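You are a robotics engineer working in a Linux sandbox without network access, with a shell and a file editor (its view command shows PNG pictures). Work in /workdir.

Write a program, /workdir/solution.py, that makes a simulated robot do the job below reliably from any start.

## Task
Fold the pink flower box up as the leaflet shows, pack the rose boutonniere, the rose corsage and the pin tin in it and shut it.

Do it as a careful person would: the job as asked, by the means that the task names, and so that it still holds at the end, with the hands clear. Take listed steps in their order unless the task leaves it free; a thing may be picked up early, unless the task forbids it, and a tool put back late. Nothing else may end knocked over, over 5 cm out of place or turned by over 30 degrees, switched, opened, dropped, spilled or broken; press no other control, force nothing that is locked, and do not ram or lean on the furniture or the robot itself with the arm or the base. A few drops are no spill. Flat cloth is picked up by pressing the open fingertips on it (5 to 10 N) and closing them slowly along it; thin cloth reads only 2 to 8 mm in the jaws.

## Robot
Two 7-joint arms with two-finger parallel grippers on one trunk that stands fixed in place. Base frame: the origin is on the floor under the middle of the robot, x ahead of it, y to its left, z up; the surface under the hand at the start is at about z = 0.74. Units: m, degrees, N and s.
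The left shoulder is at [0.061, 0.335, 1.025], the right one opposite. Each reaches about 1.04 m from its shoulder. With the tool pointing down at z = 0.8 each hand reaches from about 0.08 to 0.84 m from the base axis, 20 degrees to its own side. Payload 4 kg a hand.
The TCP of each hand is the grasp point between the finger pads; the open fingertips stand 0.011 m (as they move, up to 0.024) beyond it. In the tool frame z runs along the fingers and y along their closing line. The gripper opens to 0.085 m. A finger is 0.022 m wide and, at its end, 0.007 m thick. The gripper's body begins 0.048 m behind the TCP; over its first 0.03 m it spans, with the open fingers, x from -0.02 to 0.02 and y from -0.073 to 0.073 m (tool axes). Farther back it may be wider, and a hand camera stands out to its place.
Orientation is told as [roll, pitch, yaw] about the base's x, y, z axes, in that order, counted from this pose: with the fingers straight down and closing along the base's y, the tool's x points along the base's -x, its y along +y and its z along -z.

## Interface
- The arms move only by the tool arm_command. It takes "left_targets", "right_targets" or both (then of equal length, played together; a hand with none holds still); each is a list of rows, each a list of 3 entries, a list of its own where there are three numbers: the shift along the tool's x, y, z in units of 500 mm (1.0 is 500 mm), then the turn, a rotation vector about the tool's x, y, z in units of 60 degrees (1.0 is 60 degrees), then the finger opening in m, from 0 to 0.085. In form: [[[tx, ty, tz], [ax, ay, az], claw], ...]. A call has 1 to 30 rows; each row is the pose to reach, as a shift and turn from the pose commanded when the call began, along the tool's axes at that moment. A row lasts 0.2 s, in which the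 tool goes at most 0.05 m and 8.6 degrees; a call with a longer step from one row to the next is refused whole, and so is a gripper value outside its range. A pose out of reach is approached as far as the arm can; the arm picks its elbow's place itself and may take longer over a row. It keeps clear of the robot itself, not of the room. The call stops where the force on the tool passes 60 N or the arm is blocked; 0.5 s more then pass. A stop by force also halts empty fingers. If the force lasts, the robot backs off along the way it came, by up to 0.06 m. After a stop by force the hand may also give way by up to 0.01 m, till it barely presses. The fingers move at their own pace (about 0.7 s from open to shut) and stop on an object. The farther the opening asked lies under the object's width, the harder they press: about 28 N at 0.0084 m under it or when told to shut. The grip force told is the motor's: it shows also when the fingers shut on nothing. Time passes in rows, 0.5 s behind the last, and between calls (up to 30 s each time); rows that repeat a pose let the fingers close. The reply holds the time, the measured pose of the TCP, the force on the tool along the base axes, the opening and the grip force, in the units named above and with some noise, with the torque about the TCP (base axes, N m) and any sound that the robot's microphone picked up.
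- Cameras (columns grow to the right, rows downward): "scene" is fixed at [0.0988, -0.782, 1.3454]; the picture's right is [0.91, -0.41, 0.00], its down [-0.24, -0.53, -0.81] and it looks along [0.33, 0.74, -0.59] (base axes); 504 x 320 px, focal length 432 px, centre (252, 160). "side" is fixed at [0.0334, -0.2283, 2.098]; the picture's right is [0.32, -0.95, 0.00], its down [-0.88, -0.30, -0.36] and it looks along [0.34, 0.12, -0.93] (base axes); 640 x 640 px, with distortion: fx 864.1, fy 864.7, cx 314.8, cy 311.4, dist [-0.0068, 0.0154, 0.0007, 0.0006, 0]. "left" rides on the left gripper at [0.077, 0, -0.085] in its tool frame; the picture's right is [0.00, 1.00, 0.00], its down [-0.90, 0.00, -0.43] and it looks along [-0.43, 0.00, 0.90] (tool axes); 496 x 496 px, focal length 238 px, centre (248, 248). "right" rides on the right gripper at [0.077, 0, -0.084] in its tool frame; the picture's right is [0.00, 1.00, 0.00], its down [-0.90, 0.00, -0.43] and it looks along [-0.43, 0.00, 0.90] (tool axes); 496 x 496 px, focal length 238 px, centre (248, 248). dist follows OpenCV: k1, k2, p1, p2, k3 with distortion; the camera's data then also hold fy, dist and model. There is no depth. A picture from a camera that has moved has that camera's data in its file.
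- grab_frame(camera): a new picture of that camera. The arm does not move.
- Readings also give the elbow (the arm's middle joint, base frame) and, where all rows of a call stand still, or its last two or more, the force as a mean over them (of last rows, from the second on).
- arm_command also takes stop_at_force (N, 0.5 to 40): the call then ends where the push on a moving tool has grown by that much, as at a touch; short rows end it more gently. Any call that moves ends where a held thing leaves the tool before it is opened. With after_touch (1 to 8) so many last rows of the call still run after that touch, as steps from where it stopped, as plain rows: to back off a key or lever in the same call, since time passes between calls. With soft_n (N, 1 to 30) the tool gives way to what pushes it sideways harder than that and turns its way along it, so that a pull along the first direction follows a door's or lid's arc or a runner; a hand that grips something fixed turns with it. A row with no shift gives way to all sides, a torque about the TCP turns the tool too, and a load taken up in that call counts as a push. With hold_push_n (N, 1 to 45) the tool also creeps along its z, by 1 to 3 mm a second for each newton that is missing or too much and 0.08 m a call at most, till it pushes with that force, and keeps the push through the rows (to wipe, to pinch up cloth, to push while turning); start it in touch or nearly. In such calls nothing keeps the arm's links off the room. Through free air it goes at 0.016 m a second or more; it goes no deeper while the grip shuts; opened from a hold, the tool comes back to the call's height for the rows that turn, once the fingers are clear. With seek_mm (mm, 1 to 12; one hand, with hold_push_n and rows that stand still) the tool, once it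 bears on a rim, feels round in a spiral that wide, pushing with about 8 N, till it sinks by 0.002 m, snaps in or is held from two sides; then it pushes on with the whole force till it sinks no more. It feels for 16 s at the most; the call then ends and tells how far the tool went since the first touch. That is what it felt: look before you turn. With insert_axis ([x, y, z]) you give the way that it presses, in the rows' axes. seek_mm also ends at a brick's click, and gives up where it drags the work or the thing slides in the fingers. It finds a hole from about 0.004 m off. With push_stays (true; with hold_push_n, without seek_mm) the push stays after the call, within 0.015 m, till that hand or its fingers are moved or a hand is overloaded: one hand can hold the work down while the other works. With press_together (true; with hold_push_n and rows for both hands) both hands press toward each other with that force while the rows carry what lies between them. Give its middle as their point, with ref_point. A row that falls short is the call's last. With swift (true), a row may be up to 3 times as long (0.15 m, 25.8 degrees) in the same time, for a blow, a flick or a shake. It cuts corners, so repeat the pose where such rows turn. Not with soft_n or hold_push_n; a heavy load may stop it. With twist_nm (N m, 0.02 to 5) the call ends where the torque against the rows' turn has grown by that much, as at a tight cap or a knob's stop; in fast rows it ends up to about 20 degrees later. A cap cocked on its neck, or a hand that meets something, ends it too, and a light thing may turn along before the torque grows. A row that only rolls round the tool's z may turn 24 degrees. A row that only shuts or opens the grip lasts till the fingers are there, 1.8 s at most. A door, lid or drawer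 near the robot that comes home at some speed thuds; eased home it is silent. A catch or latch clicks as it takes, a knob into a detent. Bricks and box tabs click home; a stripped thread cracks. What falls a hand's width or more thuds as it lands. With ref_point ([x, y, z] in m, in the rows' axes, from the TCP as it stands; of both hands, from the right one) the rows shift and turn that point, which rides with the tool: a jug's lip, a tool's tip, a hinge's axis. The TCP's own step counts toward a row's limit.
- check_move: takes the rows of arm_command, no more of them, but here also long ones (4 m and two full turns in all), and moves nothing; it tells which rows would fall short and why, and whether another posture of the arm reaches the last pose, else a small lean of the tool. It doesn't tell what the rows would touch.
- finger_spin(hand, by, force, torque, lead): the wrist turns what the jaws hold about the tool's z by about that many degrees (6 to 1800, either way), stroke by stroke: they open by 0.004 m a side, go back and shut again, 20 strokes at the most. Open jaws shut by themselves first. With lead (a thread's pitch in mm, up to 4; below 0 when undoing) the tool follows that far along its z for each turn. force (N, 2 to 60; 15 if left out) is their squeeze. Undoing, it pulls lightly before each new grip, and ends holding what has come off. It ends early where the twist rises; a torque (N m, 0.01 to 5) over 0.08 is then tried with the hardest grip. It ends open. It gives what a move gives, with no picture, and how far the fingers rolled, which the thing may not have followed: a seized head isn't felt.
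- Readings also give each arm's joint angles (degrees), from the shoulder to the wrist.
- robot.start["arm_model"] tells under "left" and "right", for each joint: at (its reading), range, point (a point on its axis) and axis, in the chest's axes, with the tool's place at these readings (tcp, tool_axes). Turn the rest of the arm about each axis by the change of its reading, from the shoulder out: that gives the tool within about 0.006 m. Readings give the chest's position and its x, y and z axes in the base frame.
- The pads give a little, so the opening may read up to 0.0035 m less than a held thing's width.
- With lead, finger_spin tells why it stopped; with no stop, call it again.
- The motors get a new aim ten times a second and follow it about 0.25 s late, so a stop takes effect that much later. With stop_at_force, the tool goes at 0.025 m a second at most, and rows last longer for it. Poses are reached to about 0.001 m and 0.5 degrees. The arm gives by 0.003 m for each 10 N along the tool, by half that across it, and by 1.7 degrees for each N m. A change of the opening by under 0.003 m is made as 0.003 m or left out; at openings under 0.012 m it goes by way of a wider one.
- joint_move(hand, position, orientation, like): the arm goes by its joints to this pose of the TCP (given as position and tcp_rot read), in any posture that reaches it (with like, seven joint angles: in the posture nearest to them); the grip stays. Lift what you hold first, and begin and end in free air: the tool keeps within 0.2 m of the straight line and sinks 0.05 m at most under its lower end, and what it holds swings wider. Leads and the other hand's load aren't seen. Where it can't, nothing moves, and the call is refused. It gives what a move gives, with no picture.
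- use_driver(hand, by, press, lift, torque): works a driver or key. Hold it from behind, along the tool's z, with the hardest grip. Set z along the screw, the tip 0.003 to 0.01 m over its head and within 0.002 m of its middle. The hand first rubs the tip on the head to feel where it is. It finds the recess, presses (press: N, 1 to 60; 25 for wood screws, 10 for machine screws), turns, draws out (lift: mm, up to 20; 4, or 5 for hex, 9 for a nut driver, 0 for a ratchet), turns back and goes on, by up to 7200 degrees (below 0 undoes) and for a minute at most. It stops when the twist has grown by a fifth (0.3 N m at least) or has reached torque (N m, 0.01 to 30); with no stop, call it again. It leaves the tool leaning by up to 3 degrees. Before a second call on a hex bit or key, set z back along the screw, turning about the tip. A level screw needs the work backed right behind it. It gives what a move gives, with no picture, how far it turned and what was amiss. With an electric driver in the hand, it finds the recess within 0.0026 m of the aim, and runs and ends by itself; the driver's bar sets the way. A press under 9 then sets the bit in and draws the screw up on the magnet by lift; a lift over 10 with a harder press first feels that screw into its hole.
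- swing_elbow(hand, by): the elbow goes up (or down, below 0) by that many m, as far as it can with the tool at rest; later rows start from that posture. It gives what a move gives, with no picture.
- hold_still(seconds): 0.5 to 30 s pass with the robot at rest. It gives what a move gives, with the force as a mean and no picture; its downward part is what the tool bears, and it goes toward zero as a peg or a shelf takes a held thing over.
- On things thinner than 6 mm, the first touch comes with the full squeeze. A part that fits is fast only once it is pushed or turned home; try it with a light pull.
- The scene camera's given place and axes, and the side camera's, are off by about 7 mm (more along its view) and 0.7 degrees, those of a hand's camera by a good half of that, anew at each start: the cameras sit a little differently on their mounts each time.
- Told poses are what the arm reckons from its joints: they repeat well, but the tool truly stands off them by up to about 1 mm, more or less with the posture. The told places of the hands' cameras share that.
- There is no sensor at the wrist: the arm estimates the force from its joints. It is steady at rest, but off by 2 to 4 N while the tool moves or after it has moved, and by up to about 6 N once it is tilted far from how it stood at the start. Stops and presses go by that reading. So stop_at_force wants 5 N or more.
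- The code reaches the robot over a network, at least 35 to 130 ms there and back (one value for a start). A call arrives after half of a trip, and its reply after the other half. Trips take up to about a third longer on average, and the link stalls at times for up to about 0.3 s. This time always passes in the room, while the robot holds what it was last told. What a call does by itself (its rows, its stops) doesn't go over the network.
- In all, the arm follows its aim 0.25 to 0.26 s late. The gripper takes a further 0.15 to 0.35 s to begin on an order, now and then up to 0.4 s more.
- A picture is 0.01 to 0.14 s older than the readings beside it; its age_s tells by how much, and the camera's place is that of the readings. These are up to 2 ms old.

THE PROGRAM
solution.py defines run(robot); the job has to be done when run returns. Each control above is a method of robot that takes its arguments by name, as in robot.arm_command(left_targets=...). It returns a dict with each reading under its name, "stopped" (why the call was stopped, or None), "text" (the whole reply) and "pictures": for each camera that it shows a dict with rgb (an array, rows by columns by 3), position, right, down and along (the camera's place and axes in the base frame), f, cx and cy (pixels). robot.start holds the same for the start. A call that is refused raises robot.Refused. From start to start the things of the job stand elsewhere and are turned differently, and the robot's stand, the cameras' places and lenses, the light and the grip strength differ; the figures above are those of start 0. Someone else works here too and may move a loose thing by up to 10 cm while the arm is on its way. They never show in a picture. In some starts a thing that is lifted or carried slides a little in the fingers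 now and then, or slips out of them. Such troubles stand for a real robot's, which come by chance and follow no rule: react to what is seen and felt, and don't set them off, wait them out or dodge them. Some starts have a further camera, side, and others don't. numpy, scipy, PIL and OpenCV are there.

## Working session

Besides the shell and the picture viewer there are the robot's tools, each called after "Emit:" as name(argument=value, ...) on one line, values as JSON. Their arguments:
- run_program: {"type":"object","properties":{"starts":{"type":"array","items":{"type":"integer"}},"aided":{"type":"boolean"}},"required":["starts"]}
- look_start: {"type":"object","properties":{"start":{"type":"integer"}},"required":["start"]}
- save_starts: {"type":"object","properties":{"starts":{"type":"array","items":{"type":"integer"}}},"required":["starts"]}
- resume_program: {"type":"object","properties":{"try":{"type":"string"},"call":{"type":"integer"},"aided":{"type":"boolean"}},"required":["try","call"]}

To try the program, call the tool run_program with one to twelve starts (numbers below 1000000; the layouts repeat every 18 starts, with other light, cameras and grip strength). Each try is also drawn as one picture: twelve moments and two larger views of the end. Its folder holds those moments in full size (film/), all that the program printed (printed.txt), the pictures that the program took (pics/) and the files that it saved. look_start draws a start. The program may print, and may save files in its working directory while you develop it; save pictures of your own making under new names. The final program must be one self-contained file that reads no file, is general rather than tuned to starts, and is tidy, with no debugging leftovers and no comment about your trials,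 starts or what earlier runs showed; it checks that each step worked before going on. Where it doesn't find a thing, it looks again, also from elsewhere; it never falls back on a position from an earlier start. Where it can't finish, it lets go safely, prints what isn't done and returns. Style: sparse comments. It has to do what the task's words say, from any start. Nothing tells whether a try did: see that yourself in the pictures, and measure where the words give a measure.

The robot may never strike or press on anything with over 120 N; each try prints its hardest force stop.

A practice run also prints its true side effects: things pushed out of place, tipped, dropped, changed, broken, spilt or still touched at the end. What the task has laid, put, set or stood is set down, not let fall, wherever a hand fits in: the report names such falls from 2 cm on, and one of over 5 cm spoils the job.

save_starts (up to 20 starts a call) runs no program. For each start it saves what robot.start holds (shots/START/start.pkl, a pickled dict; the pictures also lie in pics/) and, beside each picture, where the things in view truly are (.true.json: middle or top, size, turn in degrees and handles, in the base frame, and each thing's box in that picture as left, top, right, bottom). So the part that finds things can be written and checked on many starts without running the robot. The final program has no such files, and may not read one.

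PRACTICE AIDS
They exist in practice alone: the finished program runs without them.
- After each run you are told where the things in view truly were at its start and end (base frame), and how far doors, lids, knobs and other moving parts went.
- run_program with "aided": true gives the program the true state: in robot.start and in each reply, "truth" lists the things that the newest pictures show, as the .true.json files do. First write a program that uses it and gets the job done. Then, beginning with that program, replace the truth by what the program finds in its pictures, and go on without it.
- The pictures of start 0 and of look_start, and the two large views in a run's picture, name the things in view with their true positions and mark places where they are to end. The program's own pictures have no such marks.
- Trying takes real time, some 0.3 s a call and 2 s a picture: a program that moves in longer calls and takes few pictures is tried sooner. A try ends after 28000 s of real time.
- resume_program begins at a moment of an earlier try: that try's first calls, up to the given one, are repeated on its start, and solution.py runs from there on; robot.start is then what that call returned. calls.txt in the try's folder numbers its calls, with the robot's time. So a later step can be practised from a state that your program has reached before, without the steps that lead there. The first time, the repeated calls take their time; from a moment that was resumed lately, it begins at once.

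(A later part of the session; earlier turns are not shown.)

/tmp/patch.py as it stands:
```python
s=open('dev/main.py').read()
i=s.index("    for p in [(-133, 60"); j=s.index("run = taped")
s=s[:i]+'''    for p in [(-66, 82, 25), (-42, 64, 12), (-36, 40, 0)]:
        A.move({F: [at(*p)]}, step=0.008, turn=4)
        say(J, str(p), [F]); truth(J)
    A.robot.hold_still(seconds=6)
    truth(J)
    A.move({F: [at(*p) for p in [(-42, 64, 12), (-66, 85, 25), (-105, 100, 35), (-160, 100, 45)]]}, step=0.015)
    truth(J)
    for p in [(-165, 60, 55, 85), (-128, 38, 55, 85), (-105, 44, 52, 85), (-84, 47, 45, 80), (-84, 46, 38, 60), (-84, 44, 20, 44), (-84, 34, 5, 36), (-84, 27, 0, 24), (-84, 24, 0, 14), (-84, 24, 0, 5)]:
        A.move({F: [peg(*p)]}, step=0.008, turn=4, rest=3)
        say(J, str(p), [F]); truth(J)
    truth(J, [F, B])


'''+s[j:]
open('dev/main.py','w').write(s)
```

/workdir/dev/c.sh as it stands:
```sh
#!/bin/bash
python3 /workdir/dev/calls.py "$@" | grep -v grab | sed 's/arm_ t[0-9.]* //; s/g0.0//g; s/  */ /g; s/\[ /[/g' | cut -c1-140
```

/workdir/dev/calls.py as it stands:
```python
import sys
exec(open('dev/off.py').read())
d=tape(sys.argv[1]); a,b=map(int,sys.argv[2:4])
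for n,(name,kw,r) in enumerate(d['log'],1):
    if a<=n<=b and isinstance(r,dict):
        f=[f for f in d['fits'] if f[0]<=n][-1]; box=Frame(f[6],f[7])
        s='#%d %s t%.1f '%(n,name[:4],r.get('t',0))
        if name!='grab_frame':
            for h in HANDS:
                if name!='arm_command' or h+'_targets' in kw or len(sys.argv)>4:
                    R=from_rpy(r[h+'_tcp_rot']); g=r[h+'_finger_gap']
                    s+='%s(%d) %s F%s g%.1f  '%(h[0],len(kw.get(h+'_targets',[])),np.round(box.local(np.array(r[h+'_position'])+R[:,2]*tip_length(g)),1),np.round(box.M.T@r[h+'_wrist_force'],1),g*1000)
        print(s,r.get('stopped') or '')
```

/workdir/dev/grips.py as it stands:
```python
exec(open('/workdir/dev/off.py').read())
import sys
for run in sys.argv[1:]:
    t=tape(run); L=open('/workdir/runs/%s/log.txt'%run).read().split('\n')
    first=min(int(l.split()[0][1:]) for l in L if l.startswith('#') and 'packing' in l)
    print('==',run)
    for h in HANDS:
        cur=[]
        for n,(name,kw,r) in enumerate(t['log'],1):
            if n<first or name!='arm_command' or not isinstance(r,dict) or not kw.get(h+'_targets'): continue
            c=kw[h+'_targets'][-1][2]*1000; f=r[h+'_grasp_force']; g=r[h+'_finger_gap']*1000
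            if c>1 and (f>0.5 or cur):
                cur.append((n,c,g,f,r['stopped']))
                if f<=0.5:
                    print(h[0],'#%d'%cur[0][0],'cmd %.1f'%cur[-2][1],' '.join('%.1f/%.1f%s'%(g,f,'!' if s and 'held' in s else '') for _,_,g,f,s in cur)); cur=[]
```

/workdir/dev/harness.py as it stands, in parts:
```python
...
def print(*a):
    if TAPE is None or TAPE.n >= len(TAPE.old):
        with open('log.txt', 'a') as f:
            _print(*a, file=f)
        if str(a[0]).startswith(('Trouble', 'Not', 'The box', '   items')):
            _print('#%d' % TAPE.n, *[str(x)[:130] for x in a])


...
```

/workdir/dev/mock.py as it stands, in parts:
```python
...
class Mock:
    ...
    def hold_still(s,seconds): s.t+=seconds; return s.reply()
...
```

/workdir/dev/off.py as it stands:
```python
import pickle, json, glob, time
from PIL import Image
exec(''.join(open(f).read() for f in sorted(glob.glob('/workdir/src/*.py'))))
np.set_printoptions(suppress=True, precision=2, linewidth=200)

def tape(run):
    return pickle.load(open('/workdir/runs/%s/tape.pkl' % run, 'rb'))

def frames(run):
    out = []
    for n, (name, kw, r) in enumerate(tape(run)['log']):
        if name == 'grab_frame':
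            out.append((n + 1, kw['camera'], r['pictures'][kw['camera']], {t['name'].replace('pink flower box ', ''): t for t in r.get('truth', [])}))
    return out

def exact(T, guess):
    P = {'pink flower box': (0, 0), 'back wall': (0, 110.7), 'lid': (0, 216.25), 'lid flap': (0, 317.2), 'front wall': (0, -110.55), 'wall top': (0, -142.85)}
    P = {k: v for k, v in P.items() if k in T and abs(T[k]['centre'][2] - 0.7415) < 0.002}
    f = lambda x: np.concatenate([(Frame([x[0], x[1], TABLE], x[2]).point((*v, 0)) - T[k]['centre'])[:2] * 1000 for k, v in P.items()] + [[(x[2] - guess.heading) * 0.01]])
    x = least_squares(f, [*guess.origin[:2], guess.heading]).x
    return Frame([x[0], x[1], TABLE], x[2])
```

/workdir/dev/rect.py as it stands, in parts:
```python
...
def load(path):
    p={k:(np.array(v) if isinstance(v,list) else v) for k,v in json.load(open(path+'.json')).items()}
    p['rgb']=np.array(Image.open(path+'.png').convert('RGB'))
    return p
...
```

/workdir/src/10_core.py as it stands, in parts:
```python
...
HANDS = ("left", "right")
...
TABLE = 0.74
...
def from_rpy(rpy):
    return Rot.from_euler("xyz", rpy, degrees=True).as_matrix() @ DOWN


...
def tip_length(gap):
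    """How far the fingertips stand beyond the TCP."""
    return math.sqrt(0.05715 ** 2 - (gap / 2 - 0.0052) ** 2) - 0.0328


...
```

View /workdir/runs/061_start1/film/09_798s.png

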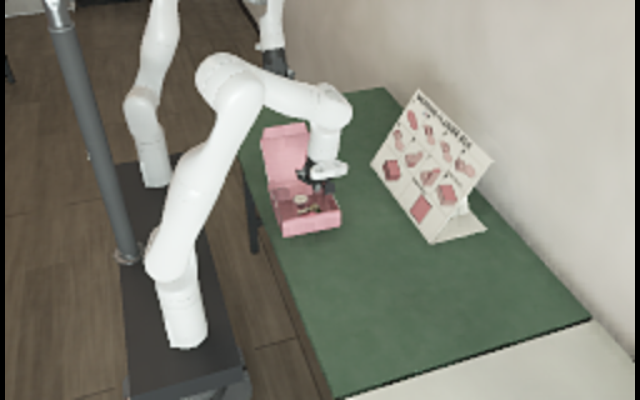

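```bash
cd /workdir; dev/c.sh 061_start1 244 272 all; grep -n -A3 "folding a lid wing" runs/061_start3/log.txt | cut -c1-170 | head -5
```

```text
#245 l(4) [-0.9 254.9 5.9] F[8.1 -2.1 25.7] r(0) [-3. -130.1 199.8] F[-0.1 -0.6 -0.4] 
#246 l(3) [-0.9 254.8 5.7] F[6.1 -0.3 30.7] r(0) [-3.1 -130.1 199.9] F[0. -0.5 -0.2] 
#247 l(0) [-0.9 254.8 5.7] F[5.8 -0.3 30.3] r(18) [-146. 251. 40.7] F[1.5 -0.4 1.1] 
#248 l(0) [-1. 254.8 5.7] F[6.1 -0.2 30.4] r(4) [-146.1 250.9 4.3] F[0.7 -0.8 -0.1] 
#249 l(0) [-1. 254.8 5.7] F[5.8 -0.4 30.4] r(4) [-146.6 250.4 -0.5] F[0.9 -0.1 0.2] 
#250 l(0) [-1. 254.8 5.7] F[6.1 -0.4 30.6] r(3) [-146.3 250.1 -1.7] F[0.5 -0.3 0.5] 
#251 l(0) [-1. 254.8 5.7] F[5.8 -0.3 30.5] r(3) [-146.3 250.9 -2.8] F[0.1 -0.3 0.3] 
#252 l(0) [-1. 254.8 5.7] F[5.9 -0.3 30.8] r(3) [-146.4 250.7 -3.3] F[0.6 -0.7 0.2] 
#253 l(0) [-1. 254.8 5.7] F[5.8 -0.3 30.6] r(3) [-146.7 250.4 -4.6] F[0.3 -1.1 0.8] 
#254 l(0) [-1. 254.8 5.7] F[6.1 -0.3 30.3] r(3) [-144.7 250.9 -3.8] F[-2.2 -1.2 2.5] 
#255 l(0) [-1. 254.8 5.7] F[5.9 -0.3 30.4] r(3) [-144.6 250.9 -3.8] F[-4.3 -1.2 2.5] 
#256 l(0) [-1. 254.8 5.7] F[6. -0.5 30.3] r(3) [-144.7 251. -2.1] F[-4.1 -0.4 0.2] 
#257 l(0) [-1. 254.8 5.7] F[6.2 -0.3 30.1] r(4) [-144.7 250.8 -3.2] F[-10.7 -3.3 1.4] 
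#258 l(0) [-1. 254.8 5.7] F[6. -0.2 30.5] r(3) [-144.7 250.8 -2.9] F[-11.4 -2.7 1.1] 
#259 l(0) [-1. 254.8 5.7] F[6.3 -0.3 30.4] r(3) [-144.6 250.8 -3.1] F[-12.5 -2.9 1.9] 
#260 l(0) [-1. 254.8 5.7] F[6.2 -0.3 30.1] r(11) [-124.9 250.8 34.7] F[-8.9 -3.1 6.1] 
#261 l(0) [-0.9 254.8 5.7] F[5.9 -0.1 31.3] r(6) [-159. 211.2 29.9] F[0.6 -0.9 0.7] 
#262 l(0) [-1. 254.8 5.7] F[6. -0.2 30.6] r(2) [-154.2 210.7 5.8] F[0.5 -1.5 -1.6] 
#263 l(0) [-1. 254.8 5.7] F[6. -0.3 30.2] r(13) [-105.7 211.3 35.5] F[-3.5 -0.1 2. ] 
#264 l(0) [-1. 254.8 5.7] F[6. -0.3 30.1] r(7) [-67.1 211.1 24.5] F[-2.3 -1.4 3. ] 
#265 hold t489.4 l(0) [-1. 254.8 5.7] F[5.8 -0.5 30.4] r(0) [-66.8 211.1 24.1] F[-2.1 -1.1 2.3] 
#266 l(0) [-1. 254.8 5.7] F[5.4 -0.5 30.2] r(7) [-124.8 210.1 36. ] F[-0. 0.1 0.6] 
#267 l(0) [-1.4 254.6 5.9] F[5.7 -0.4 30.4] r(2) [-125.7 210.9 89.9] F[-0.7 -0. -0.6] 
#268 l(0) [-1.4 254.6 5.9] F[5.5 -0.3 31.1] r(4) [-125.3 210.4 200.6] F[0. -0.1 -0.3] 
#270 l(0) [-1.4 254.6 5.9] F[5.7 -0.4 30.6] r(1) [-125.5 210.8 200.1] F[-0.3 -0. 0. ] 
#271 l(0) [-1.4 254.6 5.9] F[5.4 -0.6 30.6] r(12) [-3.1 -129.8 200.8] F[0.3 1.3 -1.2] 
45:#236 t=445 folding a lid wing
46-  #261 out 0/3434 | T bw=38 lbe=86 lfe=90 llw=86 ls=90 rbe=86 rs=89 wt=81 | off [ 0.7 16.9] 0.1 t39
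47-  #264 out 0/89 | T bw=38 fw=90 iw=98 lbe=86 lfe=90 llw=86 rfe=90 wt=81 | off [ 0.7 16.9] 0.1 t39
48:#264 t=496 folding a lid wing
49-  #272 fit2 0.86 [ 0.451 -0.057] 88.0 back=38 w-=90 | T bw=38 iw=98 lbe=86 llw=86 ls=90 rbe=86 rs=89 wt=81 | off [ 1.  15.2] -0.0 t38
```

```bash
cd /workdir; dev/c.sh 061_start3 370 403 all; grep -A14 "packing the rose corsage" runs/061_start3/log.txt | cut -c1-190; cat runs/061_start3/printed.txt | tail -5; python3 dev/grips.py 061_start1 061_start2 061_start5 061_start7 061_start12 | grep -v "cmd 8.5\|cmd 47"
```

```text
#370 l(0) [-34.9 319.1 357.6] F[-0.1 0.1 -1.3] r(3) [-60.1 -0.5 216. ] F[1.9 1.2 0.9] g22.1 
#371 l(0) [-35. 319. 357.6] F[-0.1 0.4 -0.7] r(12) [-17.8 -321.5 357.6] F[1.8 3.2 0.2] g22.1 
#372 l(0) [-35. 319.2 357.6] F[-0.2 0.3 -0.8] r(6) [-17.7 -321.5 357.6] F[1.8 3.3 0.2] 
#373 l(2) [-35. 319.2 357.6] F[-0.2 0.2 -0.7] r(0) [-17.7 -321.5 357.5] F[1.9 3.2 0.2] 
#376 l(7) [88.6 401.8 223.6] F[-0.1 -0.7 0.3] r(0) [-17.7 -320.9 357.5] F[0.1 0.5 1.4] 
#377 l(5) [66.2 381.1 112.9] F[-0.1 -0.6 1.5] r(0) [-17.7 -320.9 357.5] F[-0. 0.3 1.5] 
#379 l(2) [88.2 403.2 122. ] F[0.7 -1. -0.2] g72.0 r(0) [-17.4 -320.7 357.6] F[0.1 0.8 2.1] 
#380 l(2) [88.5 403.4 81.9] F[0.2 -1.1 -0.1] g72.0 r(0) [-17.5 -320.7 357.6] F[-0. 0.7 2.2] 
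#381 l(4) [88.1 403.3 12.3] F[-0.2 -0.6 -0.1] g72.0 r(0) [-17.5 -320.8 357.6] F[0.1 0.7 2.1] 
#382 l(6) [88.1 403.3 10.9] F[-0.1 -0.6 -0.1] g67.1 r(0) [-17.5 -320.7 357.6] F[0.1 0.7 2.2] 
#383 l(6) [88.1 403.3 10. ] F[-0.1 -0.6 -0.1] g64.0 r(0) [-17.5 -320.7 357.6] F[0.1 0.7 2.2] 
#384 l(6) [88. 403.3 9.3] F[-0.1 -0.6 0. ] g61.1 r(0) [-17.5 -320.7 357.6] F[0.1 0.6 2.2] 
#385 l(6) [88. 403.3 8.2] F[-0.1 -0.5 -0.1] g56.7 r(0) [-17.5 -320.7 357.6] F[0.1 0.7 2.2] 
#386 l(6) [88. 403.3 7.8] F[-0.2 -0.6 0.3] g54.1 r(0) [-17.5 -320.7 357.6] F[0.1 0.6 2.2] 
#387 l(6) [88.2 403.3 7.4] F[-0.3 -0.7 2.3] g51.2 r(0) [-17.5 -320.8 357.6] F[0.1 0.7 2.2] 
#388 l(6) [89.3 402.2 7.1] F[0.3 -0.8 3.5] g48.4 r(0) [-17.5 -320.8 357.6] F[0.1 0.7 2.2] 
#389 l(6) [89.1 402.8 7.4] F[-0.1 -1.7 1.2] g45.5 r(0) [-17.5 -320.7 357.6] F[0.2 0.7 2.2] stopped in row 6 (left hand): the held thing left
#390 l(1) [89.2 402.8 7.3] F[-0.7 -1.5 4. ] g45.5 r(1) [-17.6 -320.8 357.6] F[0.2 0.7 2.2] 
#391 l(6) [90. 402.4 7.4] F[0.1 -0.6 5.2] g43.7 r(0) [-17.6 -320.8 357.6] F[0.2 0.6 2.2] 
#392 l(2) [88.6 402.2 39.4] F[0.8 -1. -0.7] g43.7 r(0) [-17.4 -320.7 357.5] F[0.3 0.7 2.2] 
#393 l(6) [87.8 403.1 215.8] F[0.1 -0.9 -0.7] g43.7 r(0) [-17.5 -320.7 357.6] F[0.5 1.1 2.3] 
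#394 l(21) [-0.5 -37.7 213.1] F[0.3 -0.4 -0.4] g43.7 r(0) [-17.6 -320.8 357.5] F[-0.3 1.2 2.3] 
#395 l(6) [-0.1 -37.4 88.6] F[0.2 -0.5 -0.5] g43.7 r(0) [-17.5 -320.7 357.6] F[0.3 1.3 2.7] 
#397 l(2) [0.9 -36.2 58.7] F[0.8 -0.3 0. ] g43.7 r(0) [-16.8 -318.8 357.6] F[0.3 1.3 2.6] 
#398 l(3) [0.5 -36.1 10.4] F[-0. 0.1 2.1] g43.7 r(0) [-16.8 -318.8 357.6] F[0.3 1.1 2.5] stopped in row 3 (left hand): the force on the tool
#399 l(6) [0.5 -36.1 13.9] F[0.2 -0.2 1.4] g60.8 r(0) [-16.8 -318.8 357.6] F[0.2 1. 2.5] 
#400 l(4) [0.2 -35.8 110.1] F[1.9 -0.3 0.2] g60.8 r(0) [-16.8 -318.8 357.6] F[0.1 0.9 2.8] 
#401 l(4) [0.4 62.3 131.5] F[1.4 -2.3 -0.3] g60.8 r(0) [-16.7 -318.7 357.5] F[0.5 1.8 3.3] 
#403 l(3) [0.3 62.1 215.5] F[0. -1. -0.2] g60.8 r(0) [-16.8 -318.8 357.6] F[0.9 1.8 2.7] 
#370 t=684 packing the rose corsage
  #375 fit2 0.94 [ 0.455 -0.057] 88.3 back=40 w-=87 w+=89 flap=64 | T bw=40 fw=90 iw=98 lbe=86 lfe=90 llw=86 lf=64 rfe=90 rlw=85 wt=81 | off [0.2 0.6] -0.3 t0
  #375 spot left [0.555 0.342] 131 l52 | T ([0.554, 0.343, 0.755], -42.0, 0)
  #378 spot left [0.555 0.343] 134 l51 | T ([0.554, 0.343, 0.755], -42.0, 0)
  #389 stopped in row 6 (left hand): the held thing left the tool; the commanded pose is now the measured one
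  #396 fit1 0.80 [ 0.454 -0.058] 88.3 back=38 w-=86 w+=86 flap=64 | T bw=40 fw=90 iw=98 lbe=86 lfe=90 ls=90 rbe=86 rfe=90 rs=89 wt=81 | off [0.5 2.5] -0.3 t0
  #398 stopped in row 3 (left hand): the force on the tool changed by as much as was asked; the commanded pose now lies on the row's line, as far along as the tool got
  #402 tray 2967 [ -2. -36.] 177 l74 | T (array([  4., -36.,  18.]), -176.0, 0)
   items bout [17.  2. 16.] t3 cors [  4. -36.  18.] t0 in [  17. -315.   10.] t0
#403 t=743 packing the pin tin
  #408 fit2 0.92 [ 0.455 -0.057] 88.3 back=40 w-=86 w+=89 flap=64 | T bw=40 fw=90 iw=98 lbe=86 lfe=90 llw=86 lf=64 rfe=90 rlw=85 wt=81 | off [0.3 0.6] -0.3 t0
  #408 spot right [ 0.463 -0.373] 56 l54 | T ([0.463, -0.372, 0.75], -98.0, 0)
  #411 spot right [ 0.461 -0.372] 107 l52 | T ([0.463, -0.372, 0.75], -98.0, 0)
  #426 fit1 1.00 [ 0.455 -0.057] 88.4 back=39 w-=86 w+=89 flap=64 | T bw=40 fw=90 iw=98 lbe=86 llw=86 ls=90 rbe=86 rlw=85 rs=89 wt=81 | off [0.  1.2] -0.4 t0
  #432 tray 2159 [ 2. 51.] 175 l52 | T (array([-0., 51., 13.]), 23.0, 0)
#370    items bout [17.  2. 16.] t3 cors [ 88. 402.  15.] t0 in [  18. -315.   10.] t0
#403    items bout [17.  2. 16.] t3 cors [  4. -36.  18.] t0 in [  17. -315.   10.] t0
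#433    items bout [17.  2. 16.] t3 cors [  4. -36.  18.] t0 in [-0. 51. 13.] t0
#458    items bout [17. -1. 16.] t3 cors [  4. -39.  18.] t0 in [ 1. 47. 13.] t0
#458 The box is folded, packed and shut.
== 061_start1
== 061_start2
== 061_start5
r #440 cmd 72.0 72.5/0.7 72.5/0.2
== 061_start7
l #388 cmd 57.2 57.7/0.9 53.9/0.5
== 061_start12
l #416 cmd 44.4 49.6/3.9 48.0/7.7 48.0/7.8 48.0/7.9 48.0/7.8 48.0/7.6 48.0/8.1 48.0/8.0 60.8/0.0
```

```bash
cd /workdir; cat dev/tp.py; cat dev/grips.py; python3 - <<'E'
import json,glob
f=sorted(glob.glob('shots/3/pics/*side.true.json')+glob.glob('shots/3/pics/*scene.true.json'))[0]
for t in json.load(open(f)) if isinstance(json.load(open(f)),list) else json.load(open(f)).get('things',[]):
    if 'rose' in t['name'] or 'tin' in t['name']: print(t)
E
python3 dev/tp.py 061_start3 378 402
```

```text
exec(open('/workdir/dev/off.py').read())
import sys
t=tape(sys.argv[1]); ims=[]
for n in sys.argv[2:]:
    name,kw,r=t['log'][int(n)-1]
    ims.append(np.asarray(r['pictures'][kw['camera']]['rgb'])[:340,78:418])
Image.fromarray(np.hstack(ims).astype(np.uint8)).save('/tmp/b.png')
exec(open('/workdir/dev/off.py').read())
import sys
for run in sys.argv[1:]:
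    t=tape(run); L=open('/workdir/runs/%s/log.txt'%run).read().split('\n')
    first=min(int(l.split()[0][1:]) for l in L if l.startswith('#') and 'packing' in l)
    print('==',run)
    for h in HANDS:
        cur=[]
        for n,(name,kw,r) in enumerate(t['log'],1):
            if n<first or name!='arm_command' or not isinstance(r,dict) or not kw.get(h+'_targets'): continue
            c=kw[h+'_targets'][-1][2]*1000; f=r[h+'_grasp_force']; g=r[h+'_finger_gap']*1000
            if c>1 and (f>0.5 or cur):
                cur.append((n,c,g,f,r['stopped']))
                if f<=0.5:
                    print(h[0],'#%d'%cur[0][0],'cmd %.1f'%cur[-2][1],' '.join('%.1f/%.1f%s'%(g,f,'!' if s and 'held' in s else '') for _,_,g,f,s in cur)); cur=[]
{'name': 'rose boutonniere', 'centre': [0.614, -0.345, 0.753], 'size': [0.077, 0.053, 0.031], 'yaw': 2.0, 'tilt': 3, 'foot_top_z': [0.736, 0.771], 'box': [337, 224, 365, 248]}
{'name': 'rose corsage', 'centre': [0.554, 0.343, 0.755], 'size': [0.09, 0.046, 0.029], 'yaw': -42.0, 'tilt': 0, 'foot_top_z': [0.74, 0.769], 'box': [142, 128, 171, 140]}
{'name': 'pin tin', 'centre': [0.463, -0.372, 0.75], 'size': [0.05, 0.05, 0.02], 'yaw': -98.0, 'tilt': 0, 'foot_top_z': [0.74, 0.76], 'box': [302, 268, 329, 294]}
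```

View /tmp/b.png

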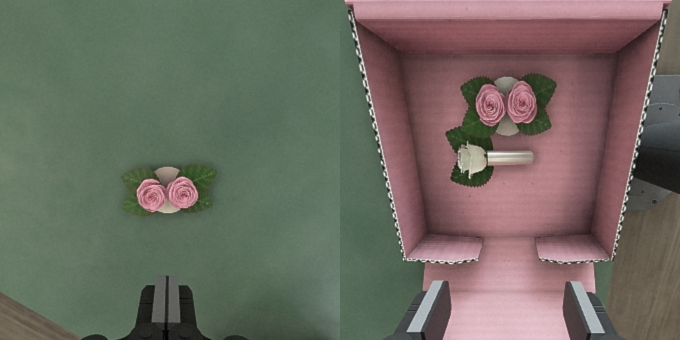

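```bash
cd /workdir; for f in runs/*/solution.py; do g=$(grep -m1 -o 'Item("rose corsage".*\|"rose corsage".*' $f | cut -c1-170); echo "$(dirname $f | cut -d/ -f2 | cut -d_ -f1) $g"; done | uniq -f1; ls dev old
```

```text
002 
031 Item("rose corsage", True, False, 20, (800, 2500), (5.0, 12.0), 0, 42, 66, 2, (-20, -18)),
044 Item("rose corsage", True, False, 20, (800, 2500), (5.0, 12.0), 0, 42.5, 66, -0.5, (-20, -18)),
047 Item("rose corsage", True, False, 20, (800, 2500), (5.0, 12.0), 0, 90, 50.6, 72, 6, -38),
055 
056 Item("rose corsage", True, False, 20, (800, 2500), (5.0, 12.0), 0, 90, 50.6, 72, 6, -38),
059 Item("rose corsage", (Look(True, 20, (800, 2500), (5, 12), 0), Look(False, 26, (900, 2200), (8, 13), 200)), False, 0, 90, 50.6, 72, 6, -38),
dev:
base.py
c.sh
calls.py
data.py
exp.py
geo.py
grips.py
harness.py
kin.py
l.sh
main.py
main_front.py
main_full.py
maps.py
masks.py
mock.py
off.py
ov.py
patch_drop.py
patch_slip.py
peers.py
rect.py
show.py
t1.py
t10.py
t11.py
t12.py
t13.py
t14.py
t15.py
t2.py
t3.py
t4.py
t5.py
t6.py
t7.py
t8.py
t9.py
tp.py

old:
harness_a.py
patch_grip.py
src_a
src_b
src_c
src_d
src_e
src_f
```

```bash
cd /workdir; cat old/patch_grip.py; ls -d runs/03[1-9]* runs/04[0-6]* | tr '\n' ' '; for d in runs/03[1-9]* runs/04[0-6]*; do grep -l "corsage" $d/log.txt >/dev/null 2>&1 && { echo "== $d"; grep -A12 "packing the rose corsage" $d/log.txt | grep -v "fit\|spot" | cut -c1-150 | head -8; }; done
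```

```text
def exp(job):
    A = job.arms
    k = int(os.getcwd().split('start')[-1]) // 18
    for hand in HANDS:
        A.lift(hand, HIGH)
    job.survey(LOOKOUTS[1], A.swing)
    item = ITEMS[1]
    hand = 'left'
    off, turn, z, seq = {5: (16, 0, 8, np.arange(38.4, 15, -3.2)), 6: (0, 90, 8, np.arange(70, 40, -3.2)), 7: (9, 0, 1, (49, 45.8, 42.6, 39.4)),
                         4: (0, 0, 1, (48, 39.4)), 2: (9, 0, 1, (48, 39.4)), 3: (0, 0, 2.5, (48, 38.5))}[k]
    _print(off, turn, z, A.squeeze(hand))
    for rep in range(5):
        t = TAPE.T[item.name]
        axis = np.array([cos(t['yaw']), sin(t['yaw']), 0])
        spot = np.array([*t['centre'][:2], TABLE]) + axis * off / 1000 * (-1) ** rep
        R = min((aim(-UP, rot(UP, turn) @ axis * e) for e in (1, -1)), key=lambda R: abs(A.chain[hand].roll(spot, R)))
        p = spot + UP * (z / 1000 + tip_length(item.width / 1000))
        A.grip(hand, 0.084 if turn else 0.066)
        A.travel(hand, p + 0.06 * UP, R)
        A.move({hand: [(p, R, A.claw[hand])]}, step=0.015, rest=1)
        g = []
        for c in seq:
            A.claw[hand] = c / 1000
            A.move({hand: [(p, R, c / 1000)]})
            g.append('| %.1f %.1f/%.1f' % (c, A.gap(hand) * 1000, A.squeeze(hand)))
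            if A.squeeze(hand) > 3:
                break
        A.last = TAPE.hold_still(seconds=1)
        g.append('%.1f/%.1f' % (A.gap(hand) * 1000, A.squeeze(hand)))
        A.shift(hand, 0.015 * UP, rest=1)
        job.look(hand)
        _print(*g[-3:], 'up %.1f/%.1f' % (A.gap(hand) * 1000, A.squeeze(hand)), TAPE.T[item.name]['centre'][2], TAPE.T[item.name]['tilt'])
        if TAPE.T[item.name]['centre'][2] > 0.76:
            A.shift(hand, -0.015 * UP, step=0.008, rest=1)
        A.grip(hand, 0.084 if turn else 0.066)
        A.shift(hand, 0.05 * UP)
        job.look(hand)


Job.steps = lambda self: [('exp', lambda: exp(self))]
runs/031_start14 runs/031_start16 runs/031_start2 runs/031_start6 runs/032_start14 runs/032_start2 runs/033_start14 runs/034_start0 runs/034_start11 runs/034_start16 runs/034_start17 runs/034_start2 runs/034_start9 runs/035_start0 runs/035_start11 runs/035_start14 runs/035_start16 runs/035_start17 runs/035_start2 runs/035_start4 runs/035_start9 runs/036_start0 runs/037_start0 runs/038_start0 runs/039_start0 runs/040_start0 runs/041_start0 runs/042_start22 runs/042_start4 runs/042_start40 runs/042_start58 runs/042_start76 runs/042_start94 runs/043_start112 runs/043_start130 runs/043_start22 runs/043_start4 runs/043_start40 runs/043_start58 runs/043_start76 runs/043_start94 runs/044_start15 runs/044_start17 runs/044_start19 runs/044_start21 runs/044_start24 runs/044_start26 runs/044_start27 runs/044_start28 runs/044_start31 runs/044_start35 runs/045_start76 runs/045_start94 runs/046_start112 runs/046_start130 runs/046_start40 runs/046_start58 runs/046_start76 runs/046_start94 == runs/034_start0
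Not done: locking the front wall, creasing the back wall, folding a lid wing, folding the lid flap, standing the box on its floor, packing the rose bo
== runs/034_start11
Not done: folding a side up, folding an ear in, raising the front wall, locking the front wall, creasing the back wall, folding a lid wing, folding th
== runs/034_start16
Not done: locking the front wall, creasing the back wall, folding a lid wing, folding the lid flap, standing the box on its floor, packing the rose bo
== runs/034_start17
Not done: packing the rose boutonniere, packing the rose corsage, packing the pin tin, shutting the lid
== runs/034_start2
Not done: folding a side up, folding an ear in, raising the front wall, locking the front wall, creasing the back wall, folding a lid wing, folding th
== runs/034_start9
Not done: locking the front wall, creasing the back wall, folding a lid wing, folding the lid flap, standing the box on its floor, packing the rose bo
== runs/035_start0
Not done: locking the front wall, creasing the back wall, folding a lid wing, folding the lid flap, standing the box on its floor, packing the rose bo
== runs/035_start11
Not done: locking the front wall, creasing the back wall, folding a lid wing, folding the lid flap, standing the box on its floor, packing the rose bo
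== runs/035_start14
Not done: locking the front wall, creasing the back wall, folding a lid wing, folding the lid flap, standing the box on its floor, packing the rose bo
== runs/035_start16
#421 t=746 packing the rose corsage
   items bout [ 36. -27.  16.] t3 cors [ -8. -19. 132.] t6 in [117. 338.  10.] t0
#445 t=784 packing the pin tin
   items bout [ 35. -25.  16.] t3 cors [ -84. -196.  370.] t20 in [13. 43. 13.] t0
#469 t=820 shutting the lid
Trouble in shutting the lid: the box isn't seen where it should be
== runs/035_start17
#443 t=790 packing the rose corsage
  #458 stopped in row 18 (left hand): the held thing left the tool; the commanded pose is now the measured one
Trouble in packing the rose corsage: stopped in row 18 (left hand): the held thing left the tool; the commanded pose is now the measured one
Trouble in packing the rose corsage: the rose corsage isn't to be seen
Trouble in packing the rose corsage: the rose corsage isn't to be seen
Trouble in packing the rose corsage: the rose corsage isn't to be seen
   items bout [ 32. -20.  16.] t3 cors [ 56. -13.  20.] t168 in [281. 462.  10.] t0
Not done: packing the rose corsage, packing the pin tin, shutting the lid
== runs/035_start2
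Not done: locking the front wall, creasing the back wall, folding a lid wing, folding the lid flap, standing the box on its floor, packing the rose bo
== runs/035_start4
#367 t=680 packing the rose corsage
   items bout [ 38. -23.  16.] t3 cors [-20. -17.  18.] t0 in [-126. -413.   10.] t0
#391 t=719 packing the pin tin
   items bout [ 35. -26.  16.] t3 cors [-23. -19.  18.] t0 in [13. 43. 13.] t0
#419 t=763 shutting the lid
== runs/035_start9
Not done: locking the front wall, creasing the back wall, folding a lid wing, folding the lid flap, standing the box on its floor, packing the rose bo
== runs/037_start0
Not done: locking the front wall, creasing the back wall, folding a lid wing, folding the lid flap, standing the box on its floor, packing the rose bo
== runs/039_start0
Not done: folding an ear in, raising the front wall, locking the front wall, creasing the back wall, folding a lid wing, folding the lid flap, standin
== runs/044_start15
== runs/044_start17
== runs/044_start19
== runs/044_start21
== runs/044_start24
== runs/044_start26
== runs/044_start27
== runs/044_start28
== runs/044_start31
== runs/044_start35
```

```bash
cd /workdir; for d in runs/045_* runs/046_*; do echo "== $d"; grep -v "^#\|Not done\|The box" $d/printed.txt | cut -c1-150 | head -7; done; cat runs/046_start94/calls.txt | head -3
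```

```text
== runs/045_start76
-0.5 | 45.9(1.3s) 45.9/0.1 | 42.7(1.3s) 42.9/0.0 | 39.5(1.6s) 38.9/4.3 38.0/3.4 38.0/3.8 38.0/3.6 38.0/3.9 up 38.0/3.5 0.768 0
-0.5 | 44.5(0.9s) 44.6/0.0 | 41.2(1.3s) 41.6/0.1 41.6/0.4 41.6/0.4 41.6/0.5 41.6/0.0 up 41.6/0.0 0.755 0
-0.5 | 45.0(1.0s) 45.5/0.1 | 38.0(1.0s) 38.9/0.5 38.9/0.8 38.9/1.0 38.9/0.6 38.9/0.6 up 38.9/0.0 0.768 0
1 | 45.9(1.3s) 45.5/0.0 | 42.7(1.3s) 42.9/0.0 | 39.5(1.3s) 39.6/0.0 39.6/0.1 39.6/0.1 39.6/0.0 39.6/0.0 up 39.6/0.0 0.755 0
1 | 44.5(1.2s) 44.9/0.0 | 41.2(1.3s) 41.6/0.1 41.6/0.1 41.6/0.0 41.6/0.1 41.6/0.1 up 41.6/0.1 0.755 0
1 | 45.0(1.3s) 44.9/0.1 | 38.0(1.2s) 38.3/0.8 38.3/1.9 38.3/1.4 38.3/1.2 38.3/1.8 up 38.3/1.1 0.77 0
2.5 | 45.9(1.3s) 46.5/0.1 | 42.7(1.3s) 43.2/0.0 | 39.5(1.3s) 39.3/0.1 39.3/0.0 39.3/0.1 39.3/0.1 39.3/0.0 up 39.3/0.0 0.755 0
== runs/045_start94
12 | 42.0(1.2s) 42.5/0.0 | 38.8(1.2s) 38.5/0.1 | 35.6(1.3s) 35.6/0.0 | 32.4(1.3s) 32.4/0.1 | 29.2(1.3s) 29.2/0.1 29.2/0.1 29.2/0.0 29.2/0.0 29.2/0.0 u
9 | 43.0(1.3s) 43.2/0.0 | 39.8(1.3s) 40.3/0.2 | 36.6(1.3s) 36.4/0.1 | 33.4(1.3s) 33.1/0.0 | 30.2(1.3s) 30.2/0.1 30.2/0.0 30.2/0.1 30.2/0.1 30.2/0.1 up
16 | 41.0(0.9s) 41.0/0.2 | 37.8(1.3s) 38.5/0.1 | 34.6(1.3s) 34.6/0.0 | 31.4(1.4s) 31.3/0.0 | 28.2(1.2s) 28.4/0.0 28.4/0.1 28.4/0.0 28.4/0.0 28.4/0.0 u
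== runs/046_start112
0 90 8 35.4
| 50.8 51.2/0.0 | 47.6 48.8/4.0 48.8/3.6 up 48.8/4.2 0.769 0
| 50.8 51.2/0.1 | 47.6 49.2/3.6 49.2/3.6 up 49.2/4.1 0.769 0
| 50.8 51.2/0.1 | 47.6 49.2/3.7 49.2/4.0 up 49.2/3.5 0.77 0
| 50.8 51.2/0.1 | 47.6 49.2/3.5 49.2/3.4 up 49.2/2.9 0.769 0
| 50.8 50.8/0.2 | 47.6 49.2/3.5 49.2/3.3 up 49.2/3.2 0.769 0
== runs/046_start130
9 0 1 31.5
| 42.6 43.2/1.7 | 39.4 41.6/5.5 41.6/6.2 up 41.6/6.2 0.77 0
| 42.6 43.2/0.9 | 39.4 37.8/31.6 39.7/0.9 up 39.7/0.7 0.762 16
| 42.6 42.2/0.0 | 39.4 40.0/0.6 40.0/1.2 up 39.7/0.4 0.762 14
| 42.6 42.9/0.0 | 39.4 40.0/0.3 40.0/0.5 up 40.0/0.9 0.761 15
| 42.6 42.9/0.1 | 39.4 39.7/0.0 40.0/0.1 up 39.7/0.1 0.755 0
== runs/046_start40
9 0 1 21.7
| 48.0 47.5/0.1 | 39.4 42.0/6.2 42.0/6.3 up 42.0/5.5 0.77 0
| 48.0 48.5/0.1 | 39.4 41.5/7.3 41.5/6.5 up 41.5/7.4 0.769 0
| 48.0 48.0/0.1 | 39.4 41.5/7.1 41.5/7.5 up 41.5/7.3 0.769 0
| 48.0 48.0/0.0 | 39.4 42.0/5.6 42.0/6.2 up 42.0/5.6 0.77 0
| 48.0 48.5/0.0 | 39.4 41.5/6.3 41.5/6.3 up 41.5/6.7 0.77 0
== runs/046_start58
0 0 2.5 20.0
| 48.0 48.5/0.1 | 38.5 39.5/3.3 38.5/0.7 up 38.5/0.0 0.755 0
| 48.0 48.5/0.1 | 38.5 40.0/3.6 40.0/3.9 up 38.5/0.1 0.755 0
| 48.0 48.0/0.0 | 38.5 39.5/3.3 39.5/2.6 up 38.0/0.0 0.755 0
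| 48.0 48.0/0.0 | 38.5 39.5/3.4 38.7/1.9 up 38.0/0.0 0.755 0
| 48.0 48.0/0.2 | 38.5 40.5/3.4 40.5/4.4 up 40.5/4.6 0.771 1
== runs/046_start76
0 0 1 22.9
| 48.0 47.5/0.0 | 39.4 39.9/4.4 39.9/4.5 up 39.9/4.2 0.77 0
| 48.0 48.8/0.1 | 39.4 39.9/0.0 39.9/0.1 up 39.9/0.1 0.755 0
| 48.0 47.9/0.0 | 39.4 39.9/0.1 39.9/0.2 up 39.9/0.1 0.755 0
| 48.0 47.9/0.1 | 39.4 39.9/0.0 39.9/0.1 up 39.9/0.1 0.755 0
| 48.0 47.9/0.0 | 39.4 39.9/0.1 39.9/0.0 up 39.9/0.0 0.755 0
== runs/046_start94
16 0 8 34.6
| 22.4 22.3/0.3 | 19.2 22.0/5.8 22.0/6.3 up 22.0/6.3 0.768 0
| 22.4 21.6/0.9 | 19.2 20.5/5.3 20.5/5.7 up 20.5/5.5 0.768 1
| 22.4 22.3/2.4 | 19.2 21.6/9.3 21.6/8.8 up 21.6/9.5 0.768 1
| 22.4 21.6/0.1 | 19.2 20.5/4.0 20.5/4.2 up 20.5/4.0 0.768 0
| 25.6 25.6/0.7 | 22.4 22.7/3.1 22.7/3.8 up 22.3/2.0 0.768 0
1 1.2 s arm_command
2 2.7 s arm_command
3 10.8 s joint_move
```

```bash
cd /workdir; cat build.sh; cat > solution.py <<'E'
def run(robot):
    r = robot.hold_still(seconds=0.5)
    print(r["left_finger_gap"], r["left_grasp_force"])
E
sed -n 386,392p runs/061_start3/calls.txt
```

```text
#!/bin/bash
# usage: [STOP=prefix] build.sh [run_dir call]   |   build.sh final
cd /workdir
if [ "$1" = final ]; then cat src/*.py > solution.py; else
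if [ -n "$1" ]; then R="('$1', $2)"; else R=None; fi
{ cat src/*.py; echo; echo "RESUME = $R"; echo "STOP = '$STOP'"; echo "JUMP = '$JUMP'"; cat dev/harness.py; cat dev/patch.py 2>/dev/null; } > solution.py
fi
python3 -c "import ast;ast.parse(open('solution.py').read())"
386 710.6 s arm_command
387 713.1 s arm_command
388 715.8 s arm_command
389 719.0 s arm_command
390 719.8 s arm_command
391 722.5 s arm_command
392 723.5 s arm_command
```

Emit:
resume_program(try="061_start3", call=390, aided=true)

```text
start 3: the program ran to its end; ended at 721 s after 1 calls; force stops 0; side effects: corsage broken; corsage is still touched; picture: runs/062_start3/film.png
truly, at the start (base frame, m): pink flower box middle [0.612, -0.086, 0.741], turned 3.0 degrees; rose boutonniere middle [0.614, -0.345, 0.753], turned 2.0 degrees; pink flower box inside top [0.612, -0.084, 0.743], turned 3.0 degrees; rose corsage middle [0.554, 0.343, 0.755], turned -42.0 degrees; pin tin middle [0.463, -0.372, 0.75], turned -98.0 degrees; pink flower box left lid wing middle [0.496, 0.127, 0.741], turned to 0.0 degrees (shut 90.0, open 0.0); pink flower box lid middle [0.6, 0.13, 0.741], turned to 0.0 degrees (shut 90.0, open 0.0); pink flower box lid flap middle [0.595, 0.231, 0.741], turned to 0.0 degrees (shut 90.0, open 0.0); pink flower box left back ear middle [0.491, 0.015, 0.741], turned to 0.0 degrees (shut 90.0, open 0.0); pink flower box back wall middle [0.606, 0.025, 0.741], turned to -0.0 degrees (shut 90.0, open 0.0); pink flower box right lid wing middle [0.704, 0.139, 0.741], turned to 0.0 degrees (shut 90.0, open 0.0); pink flower box right back ear middle [0.722, 0.028, 0.741], turned to 0.0 degrees (shut 90.0, open 0.0); pink flower box left side middle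 [0.497, -0.092, 0.741], turned to -0.0 degrees (shut 90.0, open 0.0); pink flower box left front ear middle [0.503, -0.2, 0.741], turned to -0.0 degrees (shut 90.0, open 0.0); pink flower box inner wall middle [0.622, -0.261, 0.741], turned to -0.0 degrees (shut 90.0, open 0.0); pink flower box wall top middle [0.62, -0.229, 0.741], turned to -0.0 degrees (shut 90.0, open 0.0)
truly, at the end (base frame, m): pink flower box middle [0.455, -0.056, 0.741], turned -2.0 degrees; rose boutonniere middle [0.472, -0.055, 0.756], turned -1.0 degrees; pink flower box inside top [0.455, -0.054, 0.743], turned -2.0 degrees; rose corsage middle [0.553, 0.344, 0.755], turned -40.0 degrees; pin tin middle [0.463, -0.372, 0.75], turned -98.0 degrees; pink flower box lid flap middle [0.462, 0.182, 0.9], turned to 63.7 degrees (shut 90.0, open 0.0); pink flower box right lid wing middle [0.544, 0.115, 0.847], turned to 85.2 degrees (shut 90.0, open 0.0); pink flower box lid middle [0.46, 0.129, 0.827], turned to 0.1 degrees (shut 90.0, open 0.0); pink flower box left lid wing middle [0.376, 0.12, 0.847], turned to 85.5 degrees (shut 90.0, open 0.0); pink flower box back wall middle [0.458, 0.048, 0.76], turned to 39.6 degrees (shut 90.0, open 0.0); pink flower box right back ear middle [0.515, 0.023, 0.771], turned to 85.6 degrees (shut 90.0, open 0.0); pink flower box left back ear middle [0.4, 0.026, 0.771], turned to 85.8 degrees (shut 90.0, open 0.0); pink flower box right side middle [0.542, -0.058, 0.771], turned to 89.4 degrees (shut 90.0, open 0.0); pink flower box wall top middle [0.453, -0.135, 0.8], turned to 81.0 degrees (shut 90.0, open 0.0); pink flower box front wall middle [0.453, -0.138, 0.771], turned to 89.6 degrees (shut 90.0, open 0.0); pink flower box left front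 ear middle [0.396, -0.133, 0.771], turned to 89.6 degrees (shut 90.0, open 0.0)
truly, parts that move: pink flower box left lid wing turns from 90 (shut) to 0 (open) degrees: 0 at the start, 0 to 145.3 on the way, 85.5 at the end; pink flower box lid turns from 90 (shut) to 0 (open) degrees: 0 at the start, -0.2 to 0.9 on the way, 0.1 at the end; pink flower box lid flap turns from 90 (shut) to 0 (open) degrees: 0 at the start, 0 to 109.7 on the way, 63.7 at the end; pink flower box left back ear turns from 90 (shut) to 0 (open) degrees: 0 at the start, -73.7 to 144.4 on the way, 85.8 at the end; pink flower box back wall turns from 90 (shut) to 0 (open) degrees: -0 at the start, -0.1 to 49.6 on the way, 39.6 at the end; pink flower box right lid wing turns from 90 (shut) to 0 (open) degrees: 0 at the start, 0 to 144.8 on the way, 85.2 at the end; pink flower box right back ear turns from 90 (shut) to 0 (open) degrees: 0 at the start, -68.6 to 143.5 on the way, 85.6 at the end; pink flower box left side turns from 90 (shut) to 0 (open) degrees: -0 at the start, -0 to 159.7 on the way, 89.6 at the end
0.0455 1.6
```

```bash
cd /workdir; cat > dev/cors.py <<'E'
exec(open('/workdir/dev/off.py').read())
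import sys
for run in sys.argv[1:]:
    try: t=tape(run); L=open('/workdir/runs/%s/log.txt'%run).read().split('\n')
    except Exception: continue
    a=[int(l.split()[0][1:]) for l in L if l.startswith('#') and 'packing the rose corsage' in l]
    b=[int(l.split()[0][1:]) for l in L if l.startswith('#') and 'packing the pin' in l] or [10**6]
    if not a: continue
    s=[]
    for n,(name,kw,r) in enumerate(t['log'],1):
        if not a[0]<n<b[0] or name!='arm_command' or not isinstance(r,dict): continue
        for h in HANDS:
            if not kw.get(h+'_targets'): continue
            c=kw[h+'_targets'][-1][2]*1000; f=r[h+'_grasp_force']; g=r[h+'_finger_gap']*1000
            z=(r[h+'_position'][2]-TABLE+from_rpy(r[h+'_tcp_rot'])[2,2]*tip_length(g/1000))*1000
            if 30<c<55 and len(s)<7: s.append('%.0f:%.1f/%.1f z%.1f F%.0f%s'%(c,g,f,z,r[h+'_wrist_force'][2],'!' if r['stopped'] else ''))
    print(run,'gs%.0f'%max(r['left_grasp_force'] for _,_,r in t['log'][:60] if isinstance(r,dict) and 'left_grasp_force' in r),' | '.join(s[:5]))
E
python3 dev/cors.py $(ls runs | grep "^04[7-9]\|^05\|^06")
```

```text
047_start0 gs24 54:54.8/0.6 z7.3 F2 | 51:50.8/0.1 z7.1 F3 | 48:49.6/3.6 z7.3 F4 | 48:49.6/3.3 z40.5 F0 | 48:49.6/2.8 z216.0 F1
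047_start14 gs18 54:53.1/0.8 z7.3 F-0 | 51:51.2/1.9 z7.2 F2 | 48:46.7/15.3 z7.6 F-0! | 48:46.7/15.3 z7.5 F2 | 48:46.7/15.1 z39.0 F-1
047_start15 gs30 54:52.2/1.1 z7.7 F4 | 51:51.1/0.7 z7.7 F5 | 48:49.2/5.6 z8.3 F6 | 48:48.8/3.2 z40.1 F0 | 48:48.8/3.3 z215.5 F1
047_start17 gs16 54:54.0/1.4 z7.2 F4 | 51:52.8/3.2 z7.1 F6 | 51:51.3/0.0 z37.5 F-0! | 51:51.3/0.1 z108.2 F-1 | 51:51.3/0.0 z240.0 F-1
047_start2 gs30 54:53.6/0.2 z7.2 F4 | 51:51.2/1.4 z7.2 F4 | 48:49.1/5.1 z7.1 F6 | 48:49.1/4.1 z39.3 F-0 | 48:48.9/4.1 z89.5 F1
047_start22 gs22 54:54.1/0.1 z7.2 F-0 | 51:51.2/0.8 z7.0 F1 | 48:49.1/3.6 z7.2 F2 | 48:49.1/3.3 z40.6 F-1 | 48:49.1/3.8 z214.9 F-2
056_start0 gs24 54:53.6/0.0 z6.9 F1 | 51:50.8/0.0 z6.2 F1 | 48:47.6/0.2 z5.7 F1 | 44:44.7/0.1 z5.3 F1 | 41:41.5/0.1 z4.7 F1
057_start15 gs30 54:54.8/0.5 z7.9 F4 | 51:50.7/1.5 z8.0 F3 | 48:49.6/4.2 z8.3 F4 | 44:47.7/9.5 z8.3 F5 | 41:46.2/16.3 z8.2 F5
061_start1 gs22 54:53.9/0.0 z7.4 F3 | 51:51.4/1.6 z7.2 F5 | 48:49.7/4.1 z7.3 F6 | 48:49.3/3.4 z39.2 F-0 | 48:49.3/3.2 z215.6 F0
061_start12 gs22 54:54.0/0.3 z7.6 F2 | 51:51.2/0.5 z7.3 F3 | 48:49.6/3.9 z7.7 F5 | 44:48.0/7.7 z7.7 F5 | 44:48.0/7.8 z41.4 F-1
061_start2 gs29 54:53.6/0.6 z7.3 F3 | 51:50.8/1.4 z7.1 F4 | 48:49.1/5.3 z7.2 F5 | 48:48.9/3.9 z40.0 F1 | 48:48.9/4.1 z89.5 F0
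061_start3 gs32 54:54.1/0.2 z7.8 F0 | 51:51.2/0.3 z7.4 F2 | 48:48.4/2.5 z7.1 F4 | 44:45.5/1.9 z7.4 F1! | 44:45.5/2.4 z7.3 F4
061_start5 gs16 54:54.9/0.6 z7.2 F2 | 51:50.1/1.5 z7.5 F-1! | 51:50.4/1.1 z7.1 F4 | 48:49.3/4.7 z7.6 F5 | 48:49.3/3.9 z40.2 F-1
061_start7 gs35 54:53.9/0.5 z7.1 F3 | 51:51.2/0.8 z7.0 F4 | 48:48.7/4.1 z7.4 F5 | 48:48.7/4.3 z39.6 F-1 | 48:48.7/4.1 z214.2 F0
```

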